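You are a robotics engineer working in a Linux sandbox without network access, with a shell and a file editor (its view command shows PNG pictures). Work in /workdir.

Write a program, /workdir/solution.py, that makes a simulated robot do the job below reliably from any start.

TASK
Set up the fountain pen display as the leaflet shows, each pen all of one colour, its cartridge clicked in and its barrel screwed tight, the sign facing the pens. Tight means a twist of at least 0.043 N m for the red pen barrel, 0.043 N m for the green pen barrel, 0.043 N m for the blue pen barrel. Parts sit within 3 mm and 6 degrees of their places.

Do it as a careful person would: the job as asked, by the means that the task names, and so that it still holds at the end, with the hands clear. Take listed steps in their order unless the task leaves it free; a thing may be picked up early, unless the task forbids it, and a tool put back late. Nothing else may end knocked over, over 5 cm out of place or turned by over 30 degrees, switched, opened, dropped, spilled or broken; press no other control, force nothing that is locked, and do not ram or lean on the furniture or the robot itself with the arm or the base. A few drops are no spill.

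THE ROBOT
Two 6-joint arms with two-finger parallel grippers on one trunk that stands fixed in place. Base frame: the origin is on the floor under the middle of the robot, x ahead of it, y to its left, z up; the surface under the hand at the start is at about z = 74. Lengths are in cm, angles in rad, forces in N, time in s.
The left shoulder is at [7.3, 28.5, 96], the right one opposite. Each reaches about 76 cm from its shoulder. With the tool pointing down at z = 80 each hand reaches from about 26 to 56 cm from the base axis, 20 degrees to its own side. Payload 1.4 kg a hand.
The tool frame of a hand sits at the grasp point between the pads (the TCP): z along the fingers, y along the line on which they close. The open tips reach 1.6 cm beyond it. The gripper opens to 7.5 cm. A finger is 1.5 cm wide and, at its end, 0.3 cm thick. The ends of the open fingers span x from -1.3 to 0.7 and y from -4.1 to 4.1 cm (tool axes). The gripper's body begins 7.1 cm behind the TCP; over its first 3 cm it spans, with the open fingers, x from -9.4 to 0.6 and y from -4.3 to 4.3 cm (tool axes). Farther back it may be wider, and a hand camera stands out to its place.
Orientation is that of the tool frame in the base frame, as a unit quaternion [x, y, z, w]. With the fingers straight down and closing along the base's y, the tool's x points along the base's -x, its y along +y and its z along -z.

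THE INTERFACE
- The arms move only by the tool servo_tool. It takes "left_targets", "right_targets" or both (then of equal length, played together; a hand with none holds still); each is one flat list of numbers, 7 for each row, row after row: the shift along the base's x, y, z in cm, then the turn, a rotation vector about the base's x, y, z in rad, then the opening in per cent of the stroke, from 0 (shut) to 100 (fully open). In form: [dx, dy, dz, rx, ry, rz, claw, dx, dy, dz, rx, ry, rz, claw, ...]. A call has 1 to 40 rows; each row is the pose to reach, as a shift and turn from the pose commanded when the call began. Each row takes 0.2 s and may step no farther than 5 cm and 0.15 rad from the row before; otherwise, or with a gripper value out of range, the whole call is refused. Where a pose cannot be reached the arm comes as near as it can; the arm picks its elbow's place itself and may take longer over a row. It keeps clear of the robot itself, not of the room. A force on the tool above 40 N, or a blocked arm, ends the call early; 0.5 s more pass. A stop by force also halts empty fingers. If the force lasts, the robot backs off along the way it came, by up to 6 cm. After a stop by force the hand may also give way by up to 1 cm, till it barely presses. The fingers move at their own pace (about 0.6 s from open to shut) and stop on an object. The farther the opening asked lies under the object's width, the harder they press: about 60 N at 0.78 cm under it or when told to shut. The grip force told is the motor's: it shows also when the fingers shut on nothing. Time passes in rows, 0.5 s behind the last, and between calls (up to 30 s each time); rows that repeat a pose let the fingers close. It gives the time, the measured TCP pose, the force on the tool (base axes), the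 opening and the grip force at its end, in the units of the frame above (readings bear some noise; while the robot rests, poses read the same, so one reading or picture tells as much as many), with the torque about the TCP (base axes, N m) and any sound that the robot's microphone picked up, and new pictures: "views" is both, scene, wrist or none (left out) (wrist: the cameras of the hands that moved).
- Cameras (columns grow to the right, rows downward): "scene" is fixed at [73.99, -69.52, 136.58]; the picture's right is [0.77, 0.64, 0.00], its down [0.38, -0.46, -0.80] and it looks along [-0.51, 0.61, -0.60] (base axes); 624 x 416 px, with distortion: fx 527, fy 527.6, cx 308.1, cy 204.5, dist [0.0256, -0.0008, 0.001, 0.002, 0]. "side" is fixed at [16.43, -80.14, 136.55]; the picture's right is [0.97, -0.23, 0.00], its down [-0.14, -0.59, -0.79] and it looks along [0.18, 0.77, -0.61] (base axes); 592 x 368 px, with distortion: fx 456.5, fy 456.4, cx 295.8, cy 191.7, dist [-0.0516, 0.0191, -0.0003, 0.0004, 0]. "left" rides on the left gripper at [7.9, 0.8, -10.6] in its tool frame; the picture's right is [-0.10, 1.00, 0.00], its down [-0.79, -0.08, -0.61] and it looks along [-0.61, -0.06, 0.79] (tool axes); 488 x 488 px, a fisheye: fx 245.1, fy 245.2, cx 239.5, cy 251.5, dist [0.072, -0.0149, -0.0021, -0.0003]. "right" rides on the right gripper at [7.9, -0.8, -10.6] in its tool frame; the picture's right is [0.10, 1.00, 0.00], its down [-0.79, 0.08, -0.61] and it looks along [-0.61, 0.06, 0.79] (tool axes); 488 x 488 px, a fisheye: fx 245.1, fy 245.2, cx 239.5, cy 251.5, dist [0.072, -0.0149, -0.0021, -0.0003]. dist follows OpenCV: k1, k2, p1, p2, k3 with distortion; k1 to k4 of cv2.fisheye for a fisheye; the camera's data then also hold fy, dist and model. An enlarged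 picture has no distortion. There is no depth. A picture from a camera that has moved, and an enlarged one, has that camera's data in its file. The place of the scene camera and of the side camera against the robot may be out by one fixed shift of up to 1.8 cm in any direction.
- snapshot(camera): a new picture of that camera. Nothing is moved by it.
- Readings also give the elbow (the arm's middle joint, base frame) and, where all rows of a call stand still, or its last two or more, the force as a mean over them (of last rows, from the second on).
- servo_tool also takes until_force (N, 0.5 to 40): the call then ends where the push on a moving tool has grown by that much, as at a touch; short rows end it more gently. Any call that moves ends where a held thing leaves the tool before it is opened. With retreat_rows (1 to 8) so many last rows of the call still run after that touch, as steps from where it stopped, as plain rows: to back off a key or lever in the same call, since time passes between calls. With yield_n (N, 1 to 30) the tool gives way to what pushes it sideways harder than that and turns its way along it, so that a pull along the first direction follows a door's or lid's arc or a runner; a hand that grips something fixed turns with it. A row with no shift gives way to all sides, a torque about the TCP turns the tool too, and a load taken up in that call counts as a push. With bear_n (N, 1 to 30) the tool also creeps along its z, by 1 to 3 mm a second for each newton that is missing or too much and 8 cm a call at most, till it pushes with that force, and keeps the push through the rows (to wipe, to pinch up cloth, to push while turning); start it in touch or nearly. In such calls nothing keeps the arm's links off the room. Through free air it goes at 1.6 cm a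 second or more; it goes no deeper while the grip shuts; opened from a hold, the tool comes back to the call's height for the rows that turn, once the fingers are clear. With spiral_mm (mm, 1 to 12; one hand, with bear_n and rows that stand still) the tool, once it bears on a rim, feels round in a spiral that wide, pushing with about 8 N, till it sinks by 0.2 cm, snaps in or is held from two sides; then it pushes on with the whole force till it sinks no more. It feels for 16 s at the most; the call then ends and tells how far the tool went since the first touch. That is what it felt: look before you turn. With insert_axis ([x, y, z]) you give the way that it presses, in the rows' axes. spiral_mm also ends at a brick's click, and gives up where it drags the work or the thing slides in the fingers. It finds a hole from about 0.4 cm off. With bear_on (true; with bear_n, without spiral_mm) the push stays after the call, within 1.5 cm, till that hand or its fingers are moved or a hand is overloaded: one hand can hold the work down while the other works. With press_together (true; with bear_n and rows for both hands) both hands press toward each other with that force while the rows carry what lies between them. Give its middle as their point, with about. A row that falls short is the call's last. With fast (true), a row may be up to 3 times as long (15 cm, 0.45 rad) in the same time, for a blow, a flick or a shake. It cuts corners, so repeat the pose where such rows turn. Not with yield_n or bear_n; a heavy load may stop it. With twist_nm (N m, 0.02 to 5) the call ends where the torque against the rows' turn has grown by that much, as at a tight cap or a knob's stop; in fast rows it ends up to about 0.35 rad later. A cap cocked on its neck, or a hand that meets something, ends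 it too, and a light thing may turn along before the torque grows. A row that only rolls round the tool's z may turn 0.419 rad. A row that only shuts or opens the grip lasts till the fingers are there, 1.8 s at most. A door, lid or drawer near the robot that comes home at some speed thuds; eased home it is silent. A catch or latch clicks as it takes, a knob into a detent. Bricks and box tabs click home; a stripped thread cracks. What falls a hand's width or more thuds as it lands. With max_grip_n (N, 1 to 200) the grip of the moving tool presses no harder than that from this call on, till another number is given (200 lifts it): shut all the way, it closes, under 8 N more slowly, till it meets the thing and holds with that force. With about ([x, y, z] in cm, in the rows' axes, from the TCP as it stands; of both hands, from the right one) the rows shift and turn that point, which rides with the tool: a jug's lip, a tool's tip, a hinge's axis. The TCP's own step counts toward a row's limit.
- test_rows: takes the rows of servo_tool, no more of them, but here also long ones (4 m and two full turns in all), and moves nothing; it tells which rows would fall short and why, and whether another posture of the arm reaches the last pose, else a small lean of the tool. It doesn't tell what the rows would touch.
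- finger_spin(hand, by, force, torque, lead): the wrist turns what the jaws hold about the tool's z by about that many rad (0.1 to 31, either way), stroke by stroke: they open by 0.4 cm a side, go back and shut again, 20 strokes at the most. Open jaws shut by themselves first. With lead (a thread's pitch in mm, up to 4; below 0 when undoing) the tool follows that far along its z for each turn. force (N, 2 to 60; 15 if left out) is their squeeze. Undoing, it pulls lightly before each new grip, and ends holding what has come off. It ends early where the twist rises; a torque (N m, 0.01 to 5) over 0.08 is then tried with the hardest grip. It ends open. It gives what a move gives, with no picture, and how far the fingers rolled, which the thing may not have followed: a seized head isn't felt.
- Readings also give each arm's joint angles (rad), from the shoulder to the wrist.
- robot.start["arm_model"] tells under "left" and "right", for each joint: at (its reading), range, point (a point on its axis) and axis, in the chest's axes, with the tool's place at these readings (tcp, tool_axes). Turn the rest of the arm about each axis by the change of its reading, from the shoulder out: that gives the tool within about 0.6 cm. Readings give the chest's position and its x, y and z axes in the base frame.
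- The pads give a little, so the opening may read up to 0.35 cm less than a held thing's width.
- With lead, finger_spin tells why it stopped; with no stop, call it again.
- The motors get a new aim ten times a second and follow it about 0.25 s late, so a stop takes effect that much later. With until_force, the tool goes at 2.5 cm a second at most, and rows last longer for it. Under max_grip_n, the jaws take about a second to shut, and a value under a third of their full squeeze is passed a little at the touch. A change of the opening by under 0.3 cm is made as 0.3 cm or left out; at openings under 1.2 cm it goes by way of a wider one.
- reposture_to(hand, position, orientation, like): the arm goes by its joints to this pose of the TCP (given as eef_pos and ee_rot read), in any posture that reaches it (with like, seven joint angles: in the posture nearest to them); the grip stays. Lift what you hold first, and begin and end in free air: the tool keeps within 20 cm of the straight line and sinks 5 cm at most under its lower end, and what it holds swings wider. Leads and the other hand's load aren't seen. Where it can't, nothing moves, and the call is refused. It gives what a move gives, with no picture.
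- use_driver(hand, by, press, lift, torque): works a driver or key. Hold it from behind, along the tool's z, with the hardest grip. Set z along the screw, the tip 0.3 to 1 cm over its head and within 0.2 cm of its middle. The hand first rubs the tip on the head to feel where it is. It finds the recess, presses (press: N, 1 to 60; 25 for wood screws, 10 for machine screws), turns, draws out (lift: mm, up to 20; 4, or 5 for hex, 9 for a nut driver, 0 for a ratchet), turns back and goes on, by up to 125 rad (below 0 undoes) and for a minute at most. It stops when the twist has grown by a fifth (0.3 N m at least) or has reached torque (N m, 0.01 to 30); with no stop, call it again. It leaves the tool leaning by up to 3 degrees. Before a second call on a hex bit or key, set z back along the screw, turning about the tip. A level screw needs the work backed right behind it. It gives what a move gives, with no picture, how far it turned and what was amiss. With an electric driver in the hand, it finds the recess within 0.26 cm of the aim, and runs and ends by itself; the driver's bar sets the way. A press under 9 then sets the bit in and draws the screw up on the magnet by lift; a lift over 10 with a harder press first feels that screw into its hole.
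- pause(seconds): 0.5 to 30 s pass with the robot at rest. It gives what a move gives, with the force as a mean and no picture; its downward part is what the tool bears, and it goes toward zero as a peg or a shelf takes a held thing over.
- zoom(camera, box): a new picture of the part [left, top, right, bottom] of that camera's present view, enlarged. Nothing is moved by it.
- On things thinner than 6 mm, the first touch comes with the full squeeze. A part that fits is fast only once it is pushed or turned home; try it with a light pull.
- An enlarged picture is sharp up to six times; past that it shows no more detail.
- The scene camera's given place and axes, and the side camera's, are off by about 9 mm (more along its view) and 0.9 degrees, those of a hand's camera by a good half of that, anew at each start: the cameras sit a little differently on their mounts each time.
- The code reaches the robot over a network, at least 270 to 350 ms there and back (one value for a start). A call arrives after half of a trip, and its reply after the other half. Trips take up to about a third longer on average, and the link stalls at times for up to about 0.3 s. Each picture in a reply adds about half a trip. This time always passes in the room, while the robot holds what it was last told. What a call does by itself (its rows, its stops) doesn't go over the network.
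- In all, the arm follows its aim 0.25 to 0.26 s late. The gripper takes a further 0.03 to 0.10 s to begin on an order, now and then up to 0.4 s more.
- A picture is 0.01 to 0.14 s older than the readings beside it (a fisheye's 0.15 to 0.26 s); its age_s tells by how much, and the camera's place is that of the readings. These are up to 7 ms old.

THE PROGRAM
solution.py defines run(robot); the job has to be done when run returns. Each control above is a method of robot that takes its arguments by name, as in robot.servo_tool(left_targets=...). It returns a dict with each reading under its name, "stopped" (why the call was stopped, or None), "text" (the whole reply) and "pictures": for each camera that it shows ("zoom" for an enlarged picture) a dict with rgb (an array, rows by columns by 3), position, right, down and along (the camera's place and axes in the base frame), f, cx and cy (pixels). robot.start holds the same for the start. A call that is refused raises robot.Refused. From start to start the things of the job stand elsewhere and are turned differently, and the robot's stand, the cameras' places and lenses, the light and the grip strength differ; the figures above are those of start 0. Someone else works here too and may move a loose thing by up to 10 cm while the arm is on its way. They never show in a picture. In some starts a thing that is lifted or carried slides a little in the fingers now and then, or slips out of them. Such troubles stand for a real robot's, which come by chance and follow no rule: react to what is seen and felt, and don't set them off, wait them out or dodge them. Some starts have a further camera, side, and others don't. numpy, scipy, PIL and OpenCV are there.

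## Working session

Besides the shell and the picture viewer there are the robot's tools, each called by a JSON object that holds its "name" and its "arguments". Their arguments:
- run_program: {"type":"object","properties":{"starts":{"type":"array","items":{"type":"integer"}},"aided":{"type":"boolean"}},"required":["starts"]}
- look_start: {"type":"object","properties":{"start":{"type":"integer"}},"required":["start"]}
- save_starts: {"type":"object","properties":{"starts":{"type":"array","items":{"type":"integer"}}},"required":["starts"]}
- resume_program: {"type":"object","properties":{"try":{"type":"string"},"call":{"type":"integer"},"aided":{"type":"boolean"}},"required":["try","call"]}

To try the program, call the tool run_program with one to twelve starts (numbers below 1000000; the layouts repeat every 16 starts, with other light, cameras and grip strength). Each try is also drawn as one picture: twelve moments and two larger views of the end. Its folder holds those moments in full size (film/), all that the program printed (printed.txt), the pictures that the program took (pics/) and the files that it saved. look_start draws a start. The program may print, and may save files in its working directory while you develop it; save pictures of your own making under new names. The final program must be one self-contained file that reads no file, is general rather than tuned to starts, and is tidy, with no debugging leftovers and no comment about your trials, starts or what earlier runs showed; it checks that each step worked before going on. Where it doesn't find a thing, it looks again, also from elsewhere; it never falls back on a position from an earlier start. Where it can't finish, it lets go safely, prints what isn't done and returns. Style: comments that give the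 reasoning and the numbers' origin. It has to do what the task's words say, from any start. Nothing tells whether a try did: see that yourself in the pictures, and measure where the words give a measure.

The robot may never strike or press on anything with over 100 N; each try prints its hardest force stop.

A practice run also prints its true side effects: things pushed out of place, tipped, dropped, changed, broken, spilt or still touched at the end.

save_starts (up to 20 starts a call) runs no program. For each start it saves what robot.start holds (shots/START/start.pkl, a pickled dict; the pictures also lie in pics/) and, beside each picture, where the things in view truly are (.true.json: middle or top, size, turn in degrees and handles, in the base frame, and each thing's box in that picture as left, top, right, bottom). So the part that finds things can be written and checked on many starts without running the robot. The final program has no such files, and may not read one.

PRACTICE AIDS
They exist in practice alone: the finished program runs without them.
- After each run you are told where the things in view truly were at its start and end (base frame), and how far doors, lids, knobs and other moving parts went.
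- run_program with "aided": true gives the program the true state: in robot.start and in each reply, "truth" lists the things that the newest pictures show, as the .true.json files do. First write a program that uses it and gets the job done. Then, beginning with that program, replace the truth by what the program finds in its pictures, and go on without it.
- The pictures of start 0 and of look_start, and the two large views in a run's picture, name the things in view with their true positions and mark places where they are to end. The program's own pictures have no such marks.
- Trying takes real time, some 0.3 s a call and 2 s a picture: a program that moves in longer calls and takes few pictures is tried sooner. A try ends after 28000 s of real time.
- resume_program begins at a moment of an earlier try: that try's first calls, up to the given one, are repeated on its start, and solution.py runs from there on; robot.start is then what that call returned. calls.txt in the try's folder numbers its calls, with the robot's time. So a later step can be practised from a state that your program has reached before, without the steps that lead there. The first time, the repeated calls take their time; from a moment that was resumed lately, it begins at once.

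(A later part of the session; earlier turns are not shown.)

```bash
cd /workdir && f=runs/033_start146/log.txt; n=$(grep -n "persist bottle" $f | head -1 | cut -d: -f1); dev/F 033_start146 $n $((n+130)) | grep -v "side sees\|scene sees\|sees barrel\|sees nib\|> track\|> close_in" | cut -c1-110 | head -48; echo; f=runs/033_start157/log.txt; n=$(grep -n "OFF BAD" $f | head -1 | cut -d: -f1); dev/F 033_start157 $((n-26)) $((n+22)) | grep -v "sees barrel\|sees nib\|> track\|> close_in" | cut -c1-110
```

```text
 797 1646 > persist bottle
 797 1646 > install bottle
 797 1646 > fetch bottle
 797 1646 > pick left bottle grip(tilt 59 w 2.64 span 2.64 c 2.3) 4.14
 797 1646 > reach_for left bottle grip(tilt 59 w 2.64 span 2.64 c 2.3) 4.14
 798 1655 left 24 rows at [60 -14.7 85.6] miss mm [-0.8 -0.1 7]
 799 1655 left sees bottle 0.96/151 d [-0.1 1.6 -0.8] r [-0 0.1 0.1]
 800 1658 left 8 rows at [60.1 -14.6 81.4] miss mm [0.7 0.8 0.6]
 801 1658 left sees bottle 0.95/150 d [0.8 3.2 0.5] r [-0.2 -0.3 0.2]
 802 1661 left 8 rows at [59.9 -14.7 81.4] miss mm [-0.8 -1.6 0.6]
 803 1661 left sees bottle 0.92/150 d [0 -0 -0.2] r [-0 -0 0]
 804 1664 left 4 rows at [60 -14.4 79.7] miss mm [0.2 1.2 0.5]
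 804 1664 > shut_on left bottle grip(tilt 59 w 2.64 span 2.64 c 2.3)
 805 1666 left grip (0, 45) -> gap 2.54 force 42.4
 806 1668 left 9 rows at [59.7 -14 81.4] miss mm [-4 5.2 -24.8]
 807 1668 left sees bottle 0.84/137 d [-0.1 -0.7 -0.4] r [0.1 0.2 -0.1]
 807 1668 > set_in left bottle
 808 1675 left 26 rows at [58.3 21.9 86.7] miss mm [-0.4 1.8 4.7]
 809 1675 left sees stand 1.00/65 d [0.3 0.3 0.3] r [-0.1 -0 -0]
 809 1675 left sees bottle 0.83/136 d [0.1 -0.1 0.5] r [-0.1 -0.1 0.2]
 810 1675 left sees bottle 0.84/134 d [-0 -0.1 -0] r [-0 -0 0]
 812 1675 > slide_in left bottle
 813 1680 left 7 rows at [58.8 21.6 84.8] miss mm [1.9 0.9 -0.1]
 814 1680 left sees bottle 0.89/133 d [-0 -0 0] r [-0 -0 -0]
 817 1684 left 7 rows at [58.6 21.5 84.8] miss mm [0.3 -0.2 0.3]
 818 1684 left sees bottle 0.87/133 d [-0 -0 0] r [-0 -0 -0]
 821 1688 left 6 rows at [58.6 21.6 84] miss mm [0.3 0.4 -0]
 822 1694 left 28 rows at [58.5 21.4 83.6] miss mm [2.8 -3.9 10.4]
 823 1696 left 3 rows at [58.6 21.4 83.8] miss mm [0.5 -0.3 2]
 824 1696 left sees bottle 0.78/125 d [-0.9 1.7 -6.7] r [5.5 6.4 0.3]
 827 1700 left 6 rows at [58.2 21.5 85] miss mm [-3.3 -0.2 -8.4]
 828 1700 left sees bottle 0.77/152 d [0.1 0.2 -0.4] r [0.2 0.4 -0.1]
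 828 1700 TROUBLE the bottle does not go into its place
 828 1700 > recover bottle 1
 828 1700 > free_hands bottle
 828 1700 > back_off left
 831 1706 left 11 rows at [57.5 21.6 88.8] miss mm [-7.2 1.2 -13]
 836 1706 search scene barrel holder none
 837 1706 search scene barrel holder none
 839 1706 left sees bottle 0.77/151 d [-0 0.2 -0.5] r [0 -0.1 -0.3]
 839 1706 > install bottle
 839 1706 > fetch bottle
 839 1706 > hand_over left bottle {}
 839 1706 > hand_over left bottle {}
 839 1706 > lay_down left
 840 1716 left 23 rows at [43.4 15.2 84.4] miss mm [2.1 -4.5 3.2]
 841 1716 left sees stand 1.00/22 d [-1.1 0.7 -0.2] r [-0.1 0.1 -0]
 841 1716 left sees bottle 0.79/151 d [0 -0 -0.2] r [0.1 0 -0]

 784 1637 side MISSES sign 0.35/102
 784 1637 > press_in right sign
 784 1637 > push_home right sign
 785 1640 right 4 rows at [54.7 -13.8 83.1] miss mm [-0.2 -1.7 -3.5]
 786 1642 right 4 rows at [54.8 -13.7 83.3] miss mm [0.2 0.3 2.4]
 786 1642 > let_go right
 787 1644 right grip (1.7,) -> gap 1.70 force 0.1
 787 1644 > rise right sign
 788 1646 right 8 rows at [54.8 -13.7 86.2] miss mm [-0.5 0.1 -7.9]
 788 1646 > inspect right sign
 788 1646 > look_from_afar sign
 789 1646 scene sees stand 1.00/77 d [0 0 -0] r [0 -0 0]
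 789 1646 scene sees sign 0.98/120 d [-0.1 1 0.7] r [-0.4 -0.5 -0.3]
 790 1646 side MISSES stand 0.63/75
 790 1646 side MISSES sign 0.25/111
 791 1646 right sees sign 0.90/94 d [-2.3 6.3 2] r [1.2 -2.4 -1.2]
 792 1646 scene sees sign 0.98/124 d [1.9 4.2 -1.5] r [-1.5 1.8 1]
 793 1646 side MISSES stand 0.55/86
 793 1646 side MISSES sign 0.40/112
 793 1646 OFF BAD sign aside 0.60 height 0.28 + 0.00 lean 1.3
 793 1646 TROUBLE the sign does not sit right
 793 1646 > recover sign 1
 793 1646 > free_hands sign
 793 1646 > back_off right
 796 1654 right 10 rows at [54.9 -13.7 91.3] miss mm [0 0.3 2.1]
 797 1654 scene sees stand 1.00/161 d [-0 -0 0] r [0 -0 0]
 799 1654 > sees sign
 799 1654 > go_and_see right [54.89 -6.64 80.83]
 800 1659 right 10 rows at [54.6 -5.5 92.8] miss mm [-0.3 0.7 1.3]
 801 1659 > recognise right <sol.View object at 0x7f62413c87d0> stand
 801 1659 right MISSES stand 0.77/142
 801 1659 search right stand none
 802 1659 right MISSES stand 0.73/159
 802 1659 right sees sign 0.99/137 d [2.4 -4.2 -2.4] r [0.4 0.6 0.6]
 802 1659 > install sign
 802 1659 CHECKPOINT 10 802
```

```bash
cd /workdir && grep -E "^ (82[1-4]) " runs/033_start146/log.txt | sed 's/  */ /g;s/\[ /[/g' | cut -c1-130;  grep -E "^(101[0-2]|102[2-3]) " runs/032_start130/log.txt | sed 's/  */ /g;s/\[ /[/g' | cut -c1-130; dev/V 033_start146 3 0.75 818 824 825 826 819 820
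```

```text
 821 1688 left 6 rows at [58.6 21.6 84. ] miss mm [0.3 0.4 -0. ] q [1 0 1 -3 1 -1]
 822 1694 left 28 rows at [58.5 21.4 83.6] miss mm [2.8 -3.9 10.4] q [1 -12 -1 -18 26 -21]
 823 1696 left 3 rows at [58.6 21.4 83.8] miss mm [0.5 -0.3 2. ] q [2 -2 3 -12 9 -5]
 824 1696 left sees barrel holder 0.97/184 su 0.7 d [-0.1 -0.1 -0.3] r [-0. 0. 0.]
 824 1696 left sees stand 0.89/104 su 1.3 d [0.1 0.3 0.4] r [-0.1 -0. -0.1]
 824 1696 left sees bottle 0.78/125 su 2.9 d [-0.9 1.7 -6.7] r [5.5 6.4 0.3]
1010 1953 left 6 rows at [59. 21.1 83.9] miss mm [0.5 -0. -0.3] q [1 3 -5 4 3 1]
1011 1960 left 28 rows at [59.2 20.7 83.5] miss mm [6.1 -6.9 10.2] q [-9 -5 -5 -35 12 -11]
1012 1961 left 3 rows at [59.3 20.6 83.7] miss mm [0.7 -0.6 2. ] q [1 -1 -1 -5 7 -6]
1022 1973 left 6 rows at [58.7 21.7 84.4] miss mm [0.4 -1.2 4.7] q [-2 -13 -3 15 4 6]
1023 1979 left 28 rows at [59.4 22.6 84.8] miss mm [10.1 11.6 21.8] q [14 -45 -8 15 -31 -9]
```

View /workdir/dev/a.png

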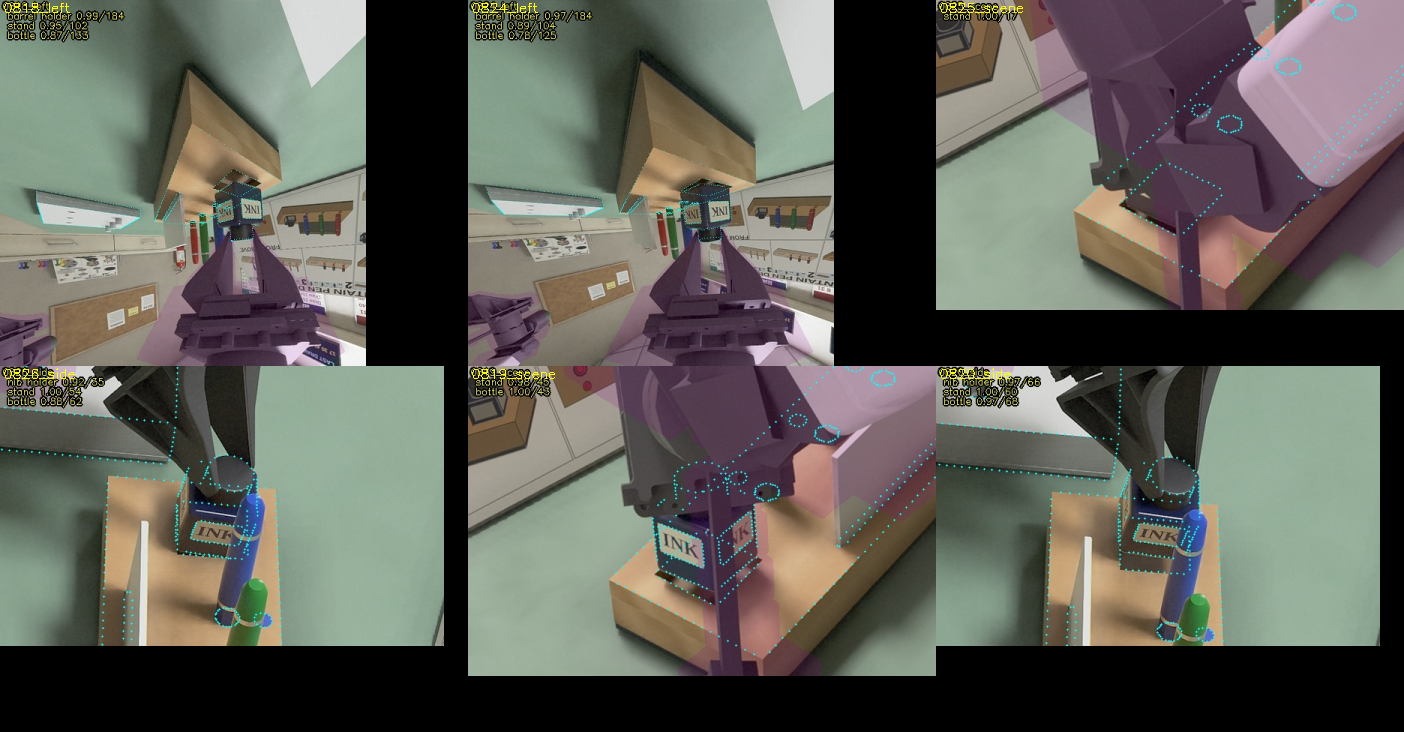

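```bash
cd /workdir && ls && wc -l src/*.py && cat build.sh && cat dev/m1.py && ls runs | tail -20
```

```text
build.sh
dev
pics
runs
shots
solution.py
src
start0
   150 src/10_geom.py
    88 src/20_kin.py
   314 src/30_vision.py
    85 src/35_belief.py
   155 src/38_hand.py
   429 src/40_things.py
   257 src/50_arm.py
   309 src/60_world.py
   342 src/70_plan.py
   254 src/75_look.py
   418 src/80_skills.py
   180 src/85_job.py
  2981 total
#!/bin/bash
# ./build.sh            -> final program;  ./build.sh dev/m1.py -> with hooks and that main
cd /workdir; cat src/*.py > solution.py
[ -n "$1" ] && cat dev/hooks.py $1 >> solution.py
python -c "import ast;ast.parse(open('solution.py').read())" && wc -l solution.py
_init,_sur,_per=Job.__init__,Job.survey,Job.persist
def __init__(self,robot): _init(self,robot); DEV.job=self
def survey(self): _sur(self); report(self); save(self,'0')
def persist(self,part):
    if part in self.done: return
    _per(self,part); part in self.done and save(self,str(len(self.done)))
    if DEV.calls>LIMIT: raise Exception('too many calls')
Job.__init__,Job.survey,Job.persist=__init__,survey,persist
LIMIT=2400
def main(robot):
    _run(robot); finish(DEV.job)
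def finish(job):
    for b in job.world.blocks(): job.track(b)
    T=job.world.nib_holder.pose(); print('nib holder at',T[:2,3].round(1),'%.0f'%(yaw_of(T)/DEG))
after(Arm,'anchor',lambda s,r,a: log('ANCHOR',s.name,s.adrift,(10*(s.pose()-s.chain.fk(a))[:3,3]).round(1),np.round(1e3*(s.angles()-a)).astype(int)))
after(Hands,'hangs_on',lambda s,r,*a: r and log('HANGS'))
032_start134
032_start135
032_start140
032_start142
033_start145
033_start146
033_start147
033_start148
033_start149
033_start150
033_start151
033_start152
033_start155
033_start156
033_start157
033_start158
034_start156
035_start156
036_start156
037_start156
```

```bash
cd /workdir && cat src/85_job.py
```

```text
# ----------------------------------------------------------------------------------------------
# The job, in the leaflet's order: nib units, cartridges, barrels, then the sign and the ink.
# ----------------------------------------------------------------------------------------------


class Job(Hands):
    def __init__(self, robot):
        super().__init__(robot)
        self.done = []

    def stages(self):
        """The far pens come first, so that no hand has to reach over a finished one."""
        world = self.world
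        colours = sorted(COLOURS, key=lambda colour: -min(
            norm(world.nibs[colour].seats()[0][:3, 3] - arm.chain.base[:3, 3]) for arm in world.arms))
        stages = [[parts[colour] for colour in colours] for parts in (world.nibs, world.cartridges, world.barrels)]
        # A nib unit that is hard to get at waits till the others are out of the way.
        stages[0].sort(key=lambda nib: not nib.known or self.planner.hardship(nib) > HARD)
        return stages + [[world.sign], [world.bottle]]

    def inspect(self, arm, part, height=0.0):
        """See that a part sits in its place, `height` over its seat.

        One camera cannot tell a shift along its line of sight. But in the mouth of its seat a part
        has next to no room sideways, which leaves only its height to be judged.
        """
        world, seat = self.world, part.seat @ shift(z=height) @ spin(2, 2 * math.pi * part.turned / part.fold)
        world.put(part, part.base, seat, carried(shift(z=-part.close_fit), variances(0.04, 0.04, 0.4, 0.025, 0.025, 0.03)))
        if isinstance(part, Sign):
            self.look_from_afar(part)
        self.sight(arm, part, True)
        if not part.sits(height):
            raise Trouble(f"the {part.name} does not sit right")
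        world.put(part, part.base, seat, variances(0.02, 0.02, 0.02, 0.01, 0.01, 0.03))

    def press_in(self, arm, part):
        self.push_home(arm, part)
        self.world.attach(part, part.base)
        self.let_go(arm)
        self.rise(arm, part)
        self.inspect(arm, part)
        # One that has twice taken more than its catch can need had snapped in unheard.
        if isinstance(part, Cartridge) and not part.clicked and part.pressed < 2:
            raise Trouble(f"the {part.name} does not click in")

    def install(self, part):
        """Take a part on from wherever it has got to."""
        if not part.known:
            raise OutOfReach(f"cannot find the {part.name}")
        there = part.parent is part.base and not part.lies() and norm(part.offset()) < part.entry + 0.5
        if there and not isinstance(part, Rod) and part.sits():
            return
        if not (there and isinstance(part, Rod)):
            arm = self.fetch(part)
            self.set_in(arm, part)
            self.press_in(arm, part)
        elif not (isinstance(part, Barrel) and part.offset()[2] < 0.3):
            # It is not lifted again, as it may already hold on to what it stands in.
            plan = self.planner.fetching(part)
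            if plan is None:
                raise OutOfReach(f"no hand can get at the {part.name}")
            arm, _, grip, _ = plan
            self.reach_for(*plan)
            self.shut_on(arm, part, grip)
            self.settle(arm, part)
            self.press_in(arm, part)
        if isinstance(part, Barrel):
            self.inspect(self.screw(part), part, -part.THREAD)

    def back_off(self, arm):
        """Get a hand out of whatever it was at, opening it first if it holds nothing."""
        arm.read(self.world.robot.pause(seconds=0.5))
        if arm.held is not None and (arm.gap < 0.15 or arm.held.parent is not arm):
            if arm.held.parent is arm:
                self.world.attach(arm.held, None)
            arm.held = None
        # Lifted, a cartridge or barrel that has gone in would take the nib unit along.
        if isinstance(arm.held, Tube) and arm.held.sunk():
            self.world.attach(arm.held, arm.held.base)
            arm.held = None
        if arm.held is None and arm.opening == 0:
            arm.grip(arm.gap + 1.2)
        # What it seemed to sag may have been a push from something in its way.
        here, arm.sag = arm.pose(), np.zeros(6)
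        up, back = shift(z=5) @ here, here @ shift(z=-5)
        ways = [up, back] if here[2, 3] < TABLE + 18 and self.world.other(arm).held is None else [back, shift(z=3) @ back]
        for goal in ways + [shift(z=2.5) @ here @ shift(z=-2.5), up, shift(x=3) @ up]:
            if arm.solve(goal)[1] > 0 and arm.can_follow(arm.line(goal)):
                return arm.move(goal, 0.5)

    def free_hands(self, keep=None):
        """Draw both hands back, and put down what they hold except `keep`."""
        for arm in sorted(self.world.arms, key=lambda arm: arm.held is not None):
            if not self.parked(arm):
                self.back_off(arm)
        for arm in self.world.arms:
            if arm.held not in (None, keep):
                self.lay_down(arm)

    def recover(self, part, attempt):
        """After a trouble: free the hands, and find out anew where the blocks and the part are."""
        world = self.world
        # A fresh grip may help, but a cartridge that is put down may roll, and the sign would fall flat.
        regrip = attempt == {Nib: 2, Barrel: 3, Bottle: 3, Cartridge: 4}.get(type(part))
        self.free_hands(None if regrip else part)
        for block in world.blocks():
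            self.track(block)
        if attempt == 3:
            for arm in world.arms:
                arm.unsettle(0.5)
                self.calibrate(arm)
        if part.parent in world.arms:
            self.check_hold(part.parent)
        else:
            # A part that no search has found may still be where it was last seen, unless that is in mid-air.
            part.known = part.middle()[2] > TABLE + 0.1
            rests = part.parent is not None or part.corners()[:, 2].min() < TABLE + 1
            if not (part.known and rests and self.sees(part) or self.stands(part)):
                self.find([part])

    def try_to(self, step, *arguments):
        """Do a step. Returns the trouble that it ran into, if any."""
        try:
            step(*arguments)
        except (Trouble, self.world.robot.Refused, np.linalg.LinAlgError) as trouble:
            print(f"Trouble: {trouble}.")
            return trouble
        return None

    def persist(self, part):
        """Install a part, unless it is done or what must go in before it is not."""
        if part in self.done or not set(self.planner.bases(part)[1:]) <= {self.world.stand, *self.done}:
            return
        for attempt in range(7):
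            trouble = attempt and self.try_to(self.recover, part, attempt) or self.try_to(self.install, part)
            if trouble is None:
                self.done.append(part)
            if trouble is None or attempt and isinstance(trouble, OutOfReach):
                break
        self.planner.tried.clear()
        if trouble is not None:
            self.try_to(self.free_hands)

    def review(self):
        """See once more that nothing has been knocked out of its place since, and mend it if so."""
        world = self.world
        self.track(world.stand)
        for part in (*world.barrels.values(), world.sign, world.bottle):
            if part in self.done and not (self.seen_anyhow(part) or self.sees(part)):
                self.done.remove(part)
                self.find([part])
                self.persist(part)

    def work(self):
        world = self.world
        if all(self.try_to(self.survey) for _ in range(3)):
            return
        for stage in self.stages():
            # A part may get free, or in reach, once the others of its stage are out of the way.
            for part in stage * 2:
                self.persist(part)
            for part in stage:
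                # Only the sign itself can be left to bar the way to a nib unit.
                if isinstance(part, Nib) and part not in self.done and norm(part.middle() - world.sign.middle()) < 16:
                    self.persist(world.sign)
                    self.persist(part)
        self.try_to(self.review)


def run(robot):
    job = Job(robot)
    job.work()
    for arm in job.world.arms:
        if arm.held is not None:
            job.try_to(job.lay_down, arm)
        job.try_to(job.park, arm)
    left = [thing.name for thing in job.world.things if isinstance(thing, Part) and thing not in job.done]
    print("Not done: " + ", ".join(left) + "." if left else "The display is set up.")
```

```bash
cd /workdir && cat src/70_plan.py
```

```text
# ----------------------------------------------------------------------------------------------
# Planning: which poses are free, and how to get from one to another.
# ----------------------------------------------------------------------------------------------

TABLE_TOP = [(HERE, (5, -90, 60), (110, 90, TABLE))]
# The robot's deck, post and shoulders, as large as its own guard takes them to be.
TRUNK = [(HERE, (-20, -45, 77), (16.8, 45, 87)), (HERE, (-6, -5, 87), (5, 5, 150)),
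         (HERE, (0, 23, 87), (13, 37, 100)), (HERE, (0, -37, 87), (13, -23, 100))]
UPPER_ARM = len(LIMBS[1])
ALL_LIMBS = sum(map(len, LIMBS.values()))
HARD = 7  # a pick that costs more has to be made blind, or by a makeshift grip
# A block may be pushed aside once, well short of the 5 cm by which it may end out of place.
SHOVE, RUN_UP = 3.2, 1.3


def ball_gaps(a, a_radii, b, b_radii):
    """The least gap between two sets of balls, or between stacks of such sets."""
    a, b = (np.asarray(p - (40, 0, 90), np.float32) for p in (a, b))
    square = (a * a).sum(-1)[..., :, None] + (b * b).sum(-1)[..., None, :] - 2 * a @ np.swapaxes(b, -1, -2)
    return (np.sqrt(np.maximum(square, 0)) - np.float32(a_radii[:, None] + b_radii)).min(axis=(-1, -2))


def load_balls(thing, T):
    """Balls that fill a thing held at T in the tool frame."""
    balls = np.vstack([fill(low, high, max(1.3, np.subtract(high, low).min() / 2.1)) for _, low, high in thing.boxes])
    return np.c_[apply(T, balls[:, :3]), balls[:, 3]]


class Planner:
    def __init__(self, world):
        self.world, self.random, self.unexplored = world, np.random.default_rng(0), []
        self.tried = []  # (arm, tool pose): after a trouble, other poses are preferred to these

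    def obstacles(self, ignore=(), table=TABLE_TOP):
        things = self.world.known([*ignore, *(arm.held for arm in self.world.arms)])
        return Boxes(table + TRUNK + self.unexplored + [box for thing in things for box in thing.placed_boxes()])

    def load(self, arm):
        return None if arm.held is None else load_balls(arm.held, arm.held.node.value)

    def clearance(self, arm, angles, gap, boxes, load=None, alone=False):
        """How far the arm stays from the boxes, from itself and from the other arm, for each posture."""
        centres, radii = arm.balls(angles, gap, load)
        room = (boxes.distance(centres[:, :-UPPER_ARM]) - radii[:-UPPER_ARM]).min(axis=1)
        # The camera and what the hand holds can swing against the arm's own long links.
        own = ball_gaps(centres[:, :-ALL_LIMBS - 7], radii[:-ALL_LIMBS - 7], centres[:, -UPPER_ARM - 2:], radii[-UPPER_ARM - 2:])
        own = np.minimum(own, ball_gaps(centres[:, -ALL_LIMBS - 5:-ALL_LIMBS - 4], radii[-ALL_LIMBS - 5:-ALL_LIMBS - 4],
                                        centres[:, -ALL_LIMBS + 2:], radii[-ALL_LIMBS + 2:]))
        room = np.minimum(room, own + 1.0)
        if not alone:
            other = self.world.other(arm)
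            room = np.minimum(room, ball_gaps(centres, radii, *other.balls(other.angles(), other.gap, self.load(other))))
        return room

    def rate(self, arm, poses, gap, lift, touched, spare=0.02):
        """A cost for working at each tool pose, coming down on it from `lift` above; infinite where
        the joints have not `spare` rad left. The hand may come close to the table and to `touched`."""
        stations = [arm.solve(shift(z=height) @ poses) for height in np.linspace(0, lift, 2 + int(lift / 3))]
        room = np.minimum(stations[0][1], np.min([room for _, room in stations[1:]], axis=0) + 0.02)
        cost, ok = np.full(len(poses), np.inf), room > spare
        if ok.any():
            centres, radii = arm.balls(stations[0][0][ok], gap)
            close = Boxes(TABLE_TOP + [box for thing in touched[1:] for box in thing.placed_boxes()])
            ok[ok] = (close.distance(centres) - radii).min(axis=1) > 0
        if ok.any():
            boxes = self.obstacles(touched, [])
            clear = np.min([self.clearance(arm, angles[ok], gap, boxes, None, True) for angles, _ in stations], axis=0)
            # The last bit of room is dear, since a part never lies in the hand quite as planned.
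            cost[ok] = np.where(clear > 0, np.interp(room[ok], (-0.05, 0.08, 0.2), (9, 1, 0))
                                + np.interp(clear, (0, 0.3, 0.6, 1), (4.5, 1, 0.3, 0)), np.inf)
        return cost + self.staleness(arm, poses)

    def staleness(self, arm, poses):
        """A cost for tool poses that are like one that has been tried."""
        return sum(1.2 * np.exp(-np.square((poses - T)[:, :3] / (0.5, 0.5, 0.5, 4)).sum(axis=(1, 2)))
                   for used, T in self.tried if used is arm)

    def rate_picks(self, arm, part, grips, opening):
        touched = [part] + ([] if part.parent is None else [part.parent])
        poses = np.array([self.open_pose(part, grip, opening) for grip in grips])
        # A hand that cannot see the part on its way down may miss it by a centimetre, which is
        # too much for a makeshift grip.
        blind = self.obstacles([part], []).hide((shift(z=3) @ poses @ arm.mount.value)[:, :3, 3], part.middle(), -0.1)
        return self.rate(arm, poses, opening, 5, touched) + blind * np.where([grip.makeshift for grip in grips], 9, 3)

    def picks(self, arm, part):
        """The best way to pick a part up in each kind of grip, as (cost, grip, opening to come with), best first."""
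        grips, found = part.pick_grips(), {}
        # Where a wall is near, the fingers come with less to spare, at the risk of brushing the part.
        for (spare, risk), span in itertools.product(((1.5, 0), (0.9, 0.6), (0.5, 1.6)), {grip.span for grip in grips}):
            some = [grip for grip in grips if grip.span == span and found.get(grip.kind, (np.inf,))[0] > grip.cost + risk + 0.3]
            if some:
                for grip, cost in zip(some, self.rate_picks(arm, part, some, span + spare)):
                    if cost + grip.cost + risk < found.get(grip.kind, (np.inf,))[0]:
                        found[grip.kind] = (cost + grip.cost + risk, grip, span + spare)
        return sorted(found.values(), key=lambda pick: pick[0])

    def hardship(self, part):
        """The cost of the best way to get a firm hold of a part."""
        return min([cost + 5 * grip.makeshift for arm in self.world.arms for cost, grip, _ in self.picks(arm, part)],
                   default=np.inf)

    def shoving(self, part):
        """How to push a block aside that makes a part hard to get at, if that helps enough:
        (arm, block, the tool's pose before it, direction), or None."""
        plans, now, hand = [], self.hardship(part), hand_balls(0)
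        heading, tilt = grid(np.arange(24) * 15 * DEG, np.arange(0, 51, 10) * DEG)
        for block, side in itertools.product(self.world.blocks(), range(4)):
            if now < HARD or block.shoved or Boxes(block.placed_boxes()).distance(part.corners()).min() > 6:
                continue
            rest, (_, low, high) = block.node.value, block.boxes[0]
            way = (rest @ spin(2, side * math.pi / 2))[:3, 0]
            balls = load_balls(block, shift(*SHOVE * way) @ rest)
            around = self.obstacles([part] + [thing for thing in self.world.things if thing.block() is block], [])
            if (around.distance(balls[:, :3]) - balls[:, 3]).min() < -0.1 or self.world.inland(*balls[:, :2].T).min() == 0:
                continue
            # The shut fingers come down before the middle of its side, and should meet that with their tips.
            tip = rest[:3, 3] - (high[side % 2] + RUN_UP) * way + low[2] / 2 * EZ
            poses = placed(aimed(heading, tilt), tip) @ shift(z=-TIP)
            early = RUN_UP - (Boxes(block.placed_boxes()).distance(apply(poses, hand[:, :3])) - hand[:, 3]).min(axis=1)
            poses[:, :3, 3] -= np.outer(early, way)
            costs = 2 * early + np.square(tilt)
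            for stroke in (shift(), shift(*(RUN_UP + SHOVE) * way)):
                block.node.value = stroke @ rest
                costs = costs + np.array([self.rate(arm, stroke @ poses, 0, 6, [None]) for arm in self.world.arms])
            block.node.value = shift(*SHOVE * way) @ rest
            then = self.hardship(part) if np.isfinite(costs).any() else np.inf
            block.node.value = rest
            if then < now - 3:
                arm, k = np.unravel_index(costs.argmin(), costs.shape)
                plans.append((then + costs.min() / 3, self.world.arms[arm], block, poses[k], way))
        return min(plans, key=lambda plan: plan[0])[1:] if plans else None

    @staticmethod
    def open_pose(part, grip, opening):
        """The tool's pose for a grip while the fingers are still open: one may rest on the table."""
        T, floor = part.grip_frame() @ grip.entry, top_of(part.parent if part.lies() else None)
        return shift(z=max(0, floor + 0.05 + lowest_tip(T, opening, -EZ))) @ T

    def bases(self, part):
        """The part, and what it stands on and in once it is in place."""
        inside = [self.world.cartridges[part.colour]] if isinstance(part, Barrel) else []
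        return [part, part.base, self.world.stand] + inside

    def placings(self, arm, part):
        """For each kind of grip with which the arm can set a part in place, the cost of that."""
        best = {}
        for width in {grip.width for grip in part.grips}:
            grips = [grip for grip in part.grips if grip.width == width]
            poses = part.seats()[0] @ np.array([grip.T for grip in grips])
            for grip, cost in zip(grips, self.rate(arm, poses, width + 1, part.clear + 2.5, self.bases(part))):
                if cost + grip.cost < best.get(grip.kind, np.inf):
                    best[grip.kind] = cost + grip.cost
        return best

    def best_seat(self, arm, part):
        """Which of its like seats the held part can best be set in, or None."""
        poses = part.seats() @ inv(part.node.value)
        cost = self.rate(arm, poses, arm.gap + 1, part.clear + 2.5, self.bases(part), -0.015)
        cost += 0.3 * np.square(arm.solve(poses)[0][:, 4:] * (2, 1)).sum(axis=1)
        return int(cost.argmin()) if np.isfinite(cost.min()) else None

    def arc(self, barrel, axis):
        """The widest arc through which a hand can turn a barrel about an upright axis, or None:
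        (arm, grip, heading to start from, heading to end at)."""
        arcs = []
        for arm, grip in itertools.product(self.world.arms, barrel.turning_grips):
            away = apply(inv(axis), arm.chain.base[:3, 3])
            headings = math.atan2(-away[1], -away[0]) + np.arange(-150, 151, 5) * DEG
            costs = self.rate(arm, axis @ spin(2, headings) @ grip.T, grip.width + 1.4, 5, self.bases(barrel))
            for first, count in itertools.product(range(len(costs)), range(4, 31)):
                some = costs[first:first + count + 1]
                if len(some) > count:
                    arcs.append((30 / count + some.max() + 0.5 * grip.cost, arm, grip, headings[first + count], headings[first]))
        cost, *best = min(arcs, key=lambda arc: arc[0])
        return best if np.isfinite(cost) else None

    def meetings(self, held, gap, part, wanted):
        """The grips of the `wanted` kinds, with their costs, by which a part held at `held` in one
        hand can be taken by the other."""
        own, found = hand_balls(gap + 0.8), []
        for grip in part.grips + part.passing_grips:
            beside = held @ grip.T
            # The robot's own guard keeps hands apart that point nearly the same way.
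            if grip.kind in wanted and (beside[2, 2] < math.cos(80 * DEG) or norm(beside[:3, 3]) > 8):
                balls = hand_balls(grip.width + 1.2)
                way = np.array([beside @ shift(z=-back) for back in (0, 2, 5)])
                clear = ball_gaps(apply(way, balls[:, :3]), balls[:, 3], own[:, :3], own[:, 3]).min()
                if clear > 0.2:
                    found.append((wanted[grip.kind] + 2 * max(1.2 - clear, 0) + max(beside[2, 2] + 0.1, 0), grip))
        return sorted(found, key=lambda meeting: meeting[0])

    def fetching(self, part):
        """The best way to pick a part up so that it can be set in place: by this hand, by the other
        one, or after a change of grip. (arm, part, grip, opening), or None."""
        plans, placings = [], {arm: self.placings(arm, part) for arm in self.world.arms}
        for arm in self.world.arms:
            picks = self.picks(arm, part)
            plans += [(cost + placings[arm][grip.kind] - grip.cost / 2, arm, part, grip, opening)
                      for cost, grip, opening in picks if grip.kind in placings[arm]]
            for cost, grip, opening in picks:
                best = min([plan[0] for plan in plans], default=np.inf)
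                if cost + 2 > best:
                    break
                if grip.makeshift or part.passing_grips:
                    plans.append((cost + (5 if grip.makeshift else 14), arm, part, grip, opening))
                meetings = [] if grip.makeshift else self.meetings(inv(grip.T), grip.width, part, placings[self.world.other(arm)])
                if meetings and cost + 2 + meetings[0][0] < best:
                    # So large a part leaves the hands few places to meet, and a slide in the fingers may spoil those.
                    places = self.handovers(arm, part, inv(grip.T), grip.width, meetings)
                    count = len(list(itertools.islice(places, 60))) if isinstance(part, Sign) else 60
                    if count:
                        plans.append((cost + 2 + meetings[0][0] + (60 - count) / 20, arm, part, grip, opening))
        return min(plans, key=lambda plan: plan[0])[1:] if plans else None

    def free_place(self, arm, part):
        """A tool pose at which the held part rests on bare table, as nearly as the hand lets it."""
        x, y, yaw, roll, lean = grid(np.arange(32, 57, 6), arm.chain.base[1, 3] + np.arange(-32, 17, 6),
                                     *[np.arange(8) * math.pi / 4] * 2, np.array([0, 15, 30, 50, 90]) * DEG)
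        poses = spin(2, yaw) @ spin(1, -lean) @ pose(part.resting(0, 0, 0)[:3, :3]) @ spin(2, roll)
        corners = apply(poses, np.vstack([box_corners(low, high) for _, low, high in part.boxes]))
        poses[:, :3, 3] = np.c_[x, y, np.full(len(x), TABLE)] - np.c_[corners.mean(axis=1)[:, :2], corners[..., 2].min(axis=1)]
        tools = poses @ inv(part.node.value)
        around = self.obstacles(table=[]).distance(np.c_[x, y, np.full(len(x), TABLE + 1)])
        cost = (3 * np.abs(lean - part.rest) + np.maximum(8 - around, 0) + 2 * np.maximum(9 - self.world.inland(x, y), 0)
                + 0.02 * np.abs(y - arm.chain.base[1, 3]) + 0.08 * np.abs(x - 40))
        for some in np.array_split(np.argsort(cost), 24):
            total = cost[some] + self.rate(arm, tools[some], arm.gap + 1.4, 4, [part])
            if np.isfinite(total.min()):
                return tools[some[total.argmin()]]
        raise Trouble(f"no place to put the {part.name} down")

    def handovers(self, giver, part, held, gap, meetings):
        """Where the hands can meet: yields the giver's angles and the taker's grip, best first."""
        if not meetings:
            return
        taker, meetings, load = self.world.other(giver), meetings[:60], load_balls(part, held)
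        beside = np.array([held @ grip.T for _, grip in meetings])
        x, y, z, heading, tilt, roll = grid((31, 38, 44, 50), (-10, 0, 10), (82, 88, 94, 100), np.arange(-90, 91, 22.5) * DEG,
                                            np.arange(-15, 91, 15) * DEG, np.arange(-90, 91, 30) * DEG)
        poses = placed(aimed(heading + np.arctan2(y - giver.chain.base[1, 3], x - 6), tilt) @ spin(2, roll), np.c_[x, y, z])
        angles, room = giver.solve(poses)
        poses, angles, room = (v[room > 0.12] for v in (poses, angles, room))
        boxes, options = self.obstacles([part]), []
        # Should the part fall, it is to fall only a little way, and on bare table.
        below = self.obstacles([part], []).distance(poses[:, :3, 3] * (1, 1, 0) + (0, 0, TABLE + 1))
        given = (np.maximum(0.3 - room, 0) * 4 + 0.05 * (poses[:, 2, 3] - 82) + 0.08 * np.maximum(6 - below, 0)
                 + 0.15 * np.maximum(7 - self.world.inland(*poses[:, :2, 3].T), 0) + self.staleness(giver, poses))
        for k, (cost, _) in enumerate(meetings):
            room = np.minimum(taker.solve(poses @ beside[k])[1], taker.solve(poses @ beside[k] @ shift(z=-6))[1])
            total = np.where(room > 0.1, cost + given + np.maximum(0.3 - room, 0) * 4, np.inf)
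            options += [(total[n], n, k) for n in np.argsort(total)[:150] if np.isfinite(total[n])]
        options.sort()
        for first in range(0, len(options), 60):
            _, n, k = (np.array(v) for v in zip(*options[first:first + 60]))
            back = giver.solve(poses[n] @ shift(z=-4))[0]
            ok = np.minimum(self.clearance(giver, angles[n], gap + 1.5, boxes, load, True),
                            self.clearance(giver, back, gap + 1.5, boxes, None, True)) > 1.5
            mine, my_radii = giver.balls(angles[n], gap, load)
            for distance in (0, 6):
                q = taker.solve(poses[n] @ beside[k] @ shift(z=-distance))[0]
                theirs, radii = taker.balls(q, 3.0)
                ok &= self.clearance(taker, q, 3.0, boxes, None, True) > 1.5
                # The robot's guard goes by the joints' readings, which are some centimetres out.
                ok &= (Boxes(TRUNK).distance(taker.balls(taker.readings(q, 2), 3.0)[0][:, :-UPPER_ARM])
                       - radii[:-UPPER_ARM]).min(axis=1) > 3
                ok &= ball_gaps(mine[:, -ALL_LIMBS:], radii[-ALL_LIMBS:], theirs, radii) > 2.5
                ok &= ball_gaps(theirs[:, -ALL_LIMBS:], radii[-ALL_LIMBS:], mine, my_radii) > 2.5
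            for a, b in zip(n[ok], k[ok]):
                yield angles[a], meetings[b][1]

    def route(self, arm, goal):
        """Postures between which the joints can sweep freely, ending at the goal."""
        boxes, load, start = self.obstacles(), self.load(arm), arm.angles()
        gap = max(arm.gap, arm.opening)
        ends = self.clearance(arm, np.array([start, goal]), gap, boxes, load)
        tips = arm.chain.fk(np.array([start, goal]))
        stops = [start, goal]
        for T, way in itertools.product(tips, ((0, 0, 4), (0, 0, 9))):
            for back in (0, 4, 9):
                angles, room = arm.solve(shift(*way) @ T @ shift(z=-back))
                stops += [angles] if room > 0 else []
        for margin, extra in ((2.0, 25), (1.2, 90), (0.5, 200)):
            spots = self.random.uniform((24, -45, 86), (52, 45, 106), (8 * extra, 3))
            angles, room = arm.solve(placed(aimed(*self.random.uniform((-2.6, -0.2), (2.6, 0.9), (8 * extra, 2)).T), spots))
            nodes = np.vstack([stops, angles[room > 0.05][:extra]])
            nodes = np.vstack([nodes[:2], nodes[2:][self.clearance(arm, nodes[2:], gap, boxes, load) > margin]])

            def free(a, b):
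                path = np.linspace(a, b, 3 + int(np.abs(b - a) @ (50, 40, 35, 25, 20, 10) / 1.6))
                # Close to its ends a route need be no freer than they are.
                away = np.linalg.norm(arm.chain.fk(path)[:, None, :3, 3] - tips[:, :3, 3], axis=2)
                need = np.minimum(margin, (ends - 0.1 + 0.15 * away).min(axis=1))
                return bool(np.all(self.clearance(arm, path, gap, boxes, load) >= need))

            length = np.abs(nodes[:, None] - nodes) @ (3, 2, 2, 1, 1, 0.6) + 0.3
            checked = set()
            for _ in range(4 * extra):
                before = dijkstra(length, indices=1, return_predecessors=True)[1]
                if before[0] < 0:
                    break
                way = [0]
                while way[-1] != 1:
                    way.append(before[way[-1]])
                for a, b in zip(way, way[1:]):
                    if (a, b) not in checked and not free(nodes[a], nodes[b]):
                        length[a, b] = length[b, a] = np.inf
                        break
                    checked.add((a, b))
                else:
                    return nodes[way]
        raise Trouble(f"no free way for the {arm.name} arm")

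    def viewpoint(self, arm, point, ignore=(), distance=22, unlike=(), lowest=0, steep=False, bent=False):
        """Angles from which the hand's camera sees a point, or None.

        The view should be near, steep, and from another side than the directions in `unlike`.
        With `bent` the elbow is well bent, so that the joints' errors are easy to tell apart.
        """
        heading, tilt, far, slant = grid(np.arange(-170, 171, 20) * DEG, np.arange(-15, 61, 15) * DEG,
                                         distance * np.array([1, 1.3, 1.7, 2.2]), (-0.35, 0.05))
        R = aimed(heading, tilt)
        # The point is to lie ahead of the fingertips in the picture, where no part of the hand is.
        ray = unit(np.c_[slant, np.zeros(len(slant)), np.ones(len(slant))])
        poses = placed(R, point - np.einsum("nij,nj->ni", R[:, :3, :3], arm.mount.value[:3, 3] + far[:, None] * ray))
        angles, room = arm.solve(poses)
        sight = np.einsum("nij,nj->ni", R[:, :3, :3], ray)
        cost = far / distance + slant + 3 * np.maximum(0.3 - room, 0) + 0.12 * np.abs(angles - arm.angles()).sum(axis=1)
        cost += 6 * (sight[:, 2] + 1) if steep else 2 * np.maximum(sight[:, 2] + 0.8, 0)
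        cost += 20 * bent * np.maximum(0.95 - angles[:, 2] - arm.chain.bend, 0)
        for direction in unlike:
            cost += 6 * np.maximum(sight @ direction - 0.7, 0)
        boxes = self.obstacles()
        hiding = Boxes(TRUNK + [box for thing in self.world.known(ignore) for box in thing.placed_boxes()])
        order = [k for k in np.argsort(cost) if room[k] > 0.03 and poses[k, 2, 3] > lowest and sight[k, 2] < -0.35][:120]
        if order:
            for k, clear in zip(order, self.clearance(arm, angles[order], arm.gap, boxes, self.load(arm))):
                if clear > 2 and not hiding.hide(point[None], point - far[k] * sight[k], 0.2)[0]:
                    return angles[k]
        return None
```

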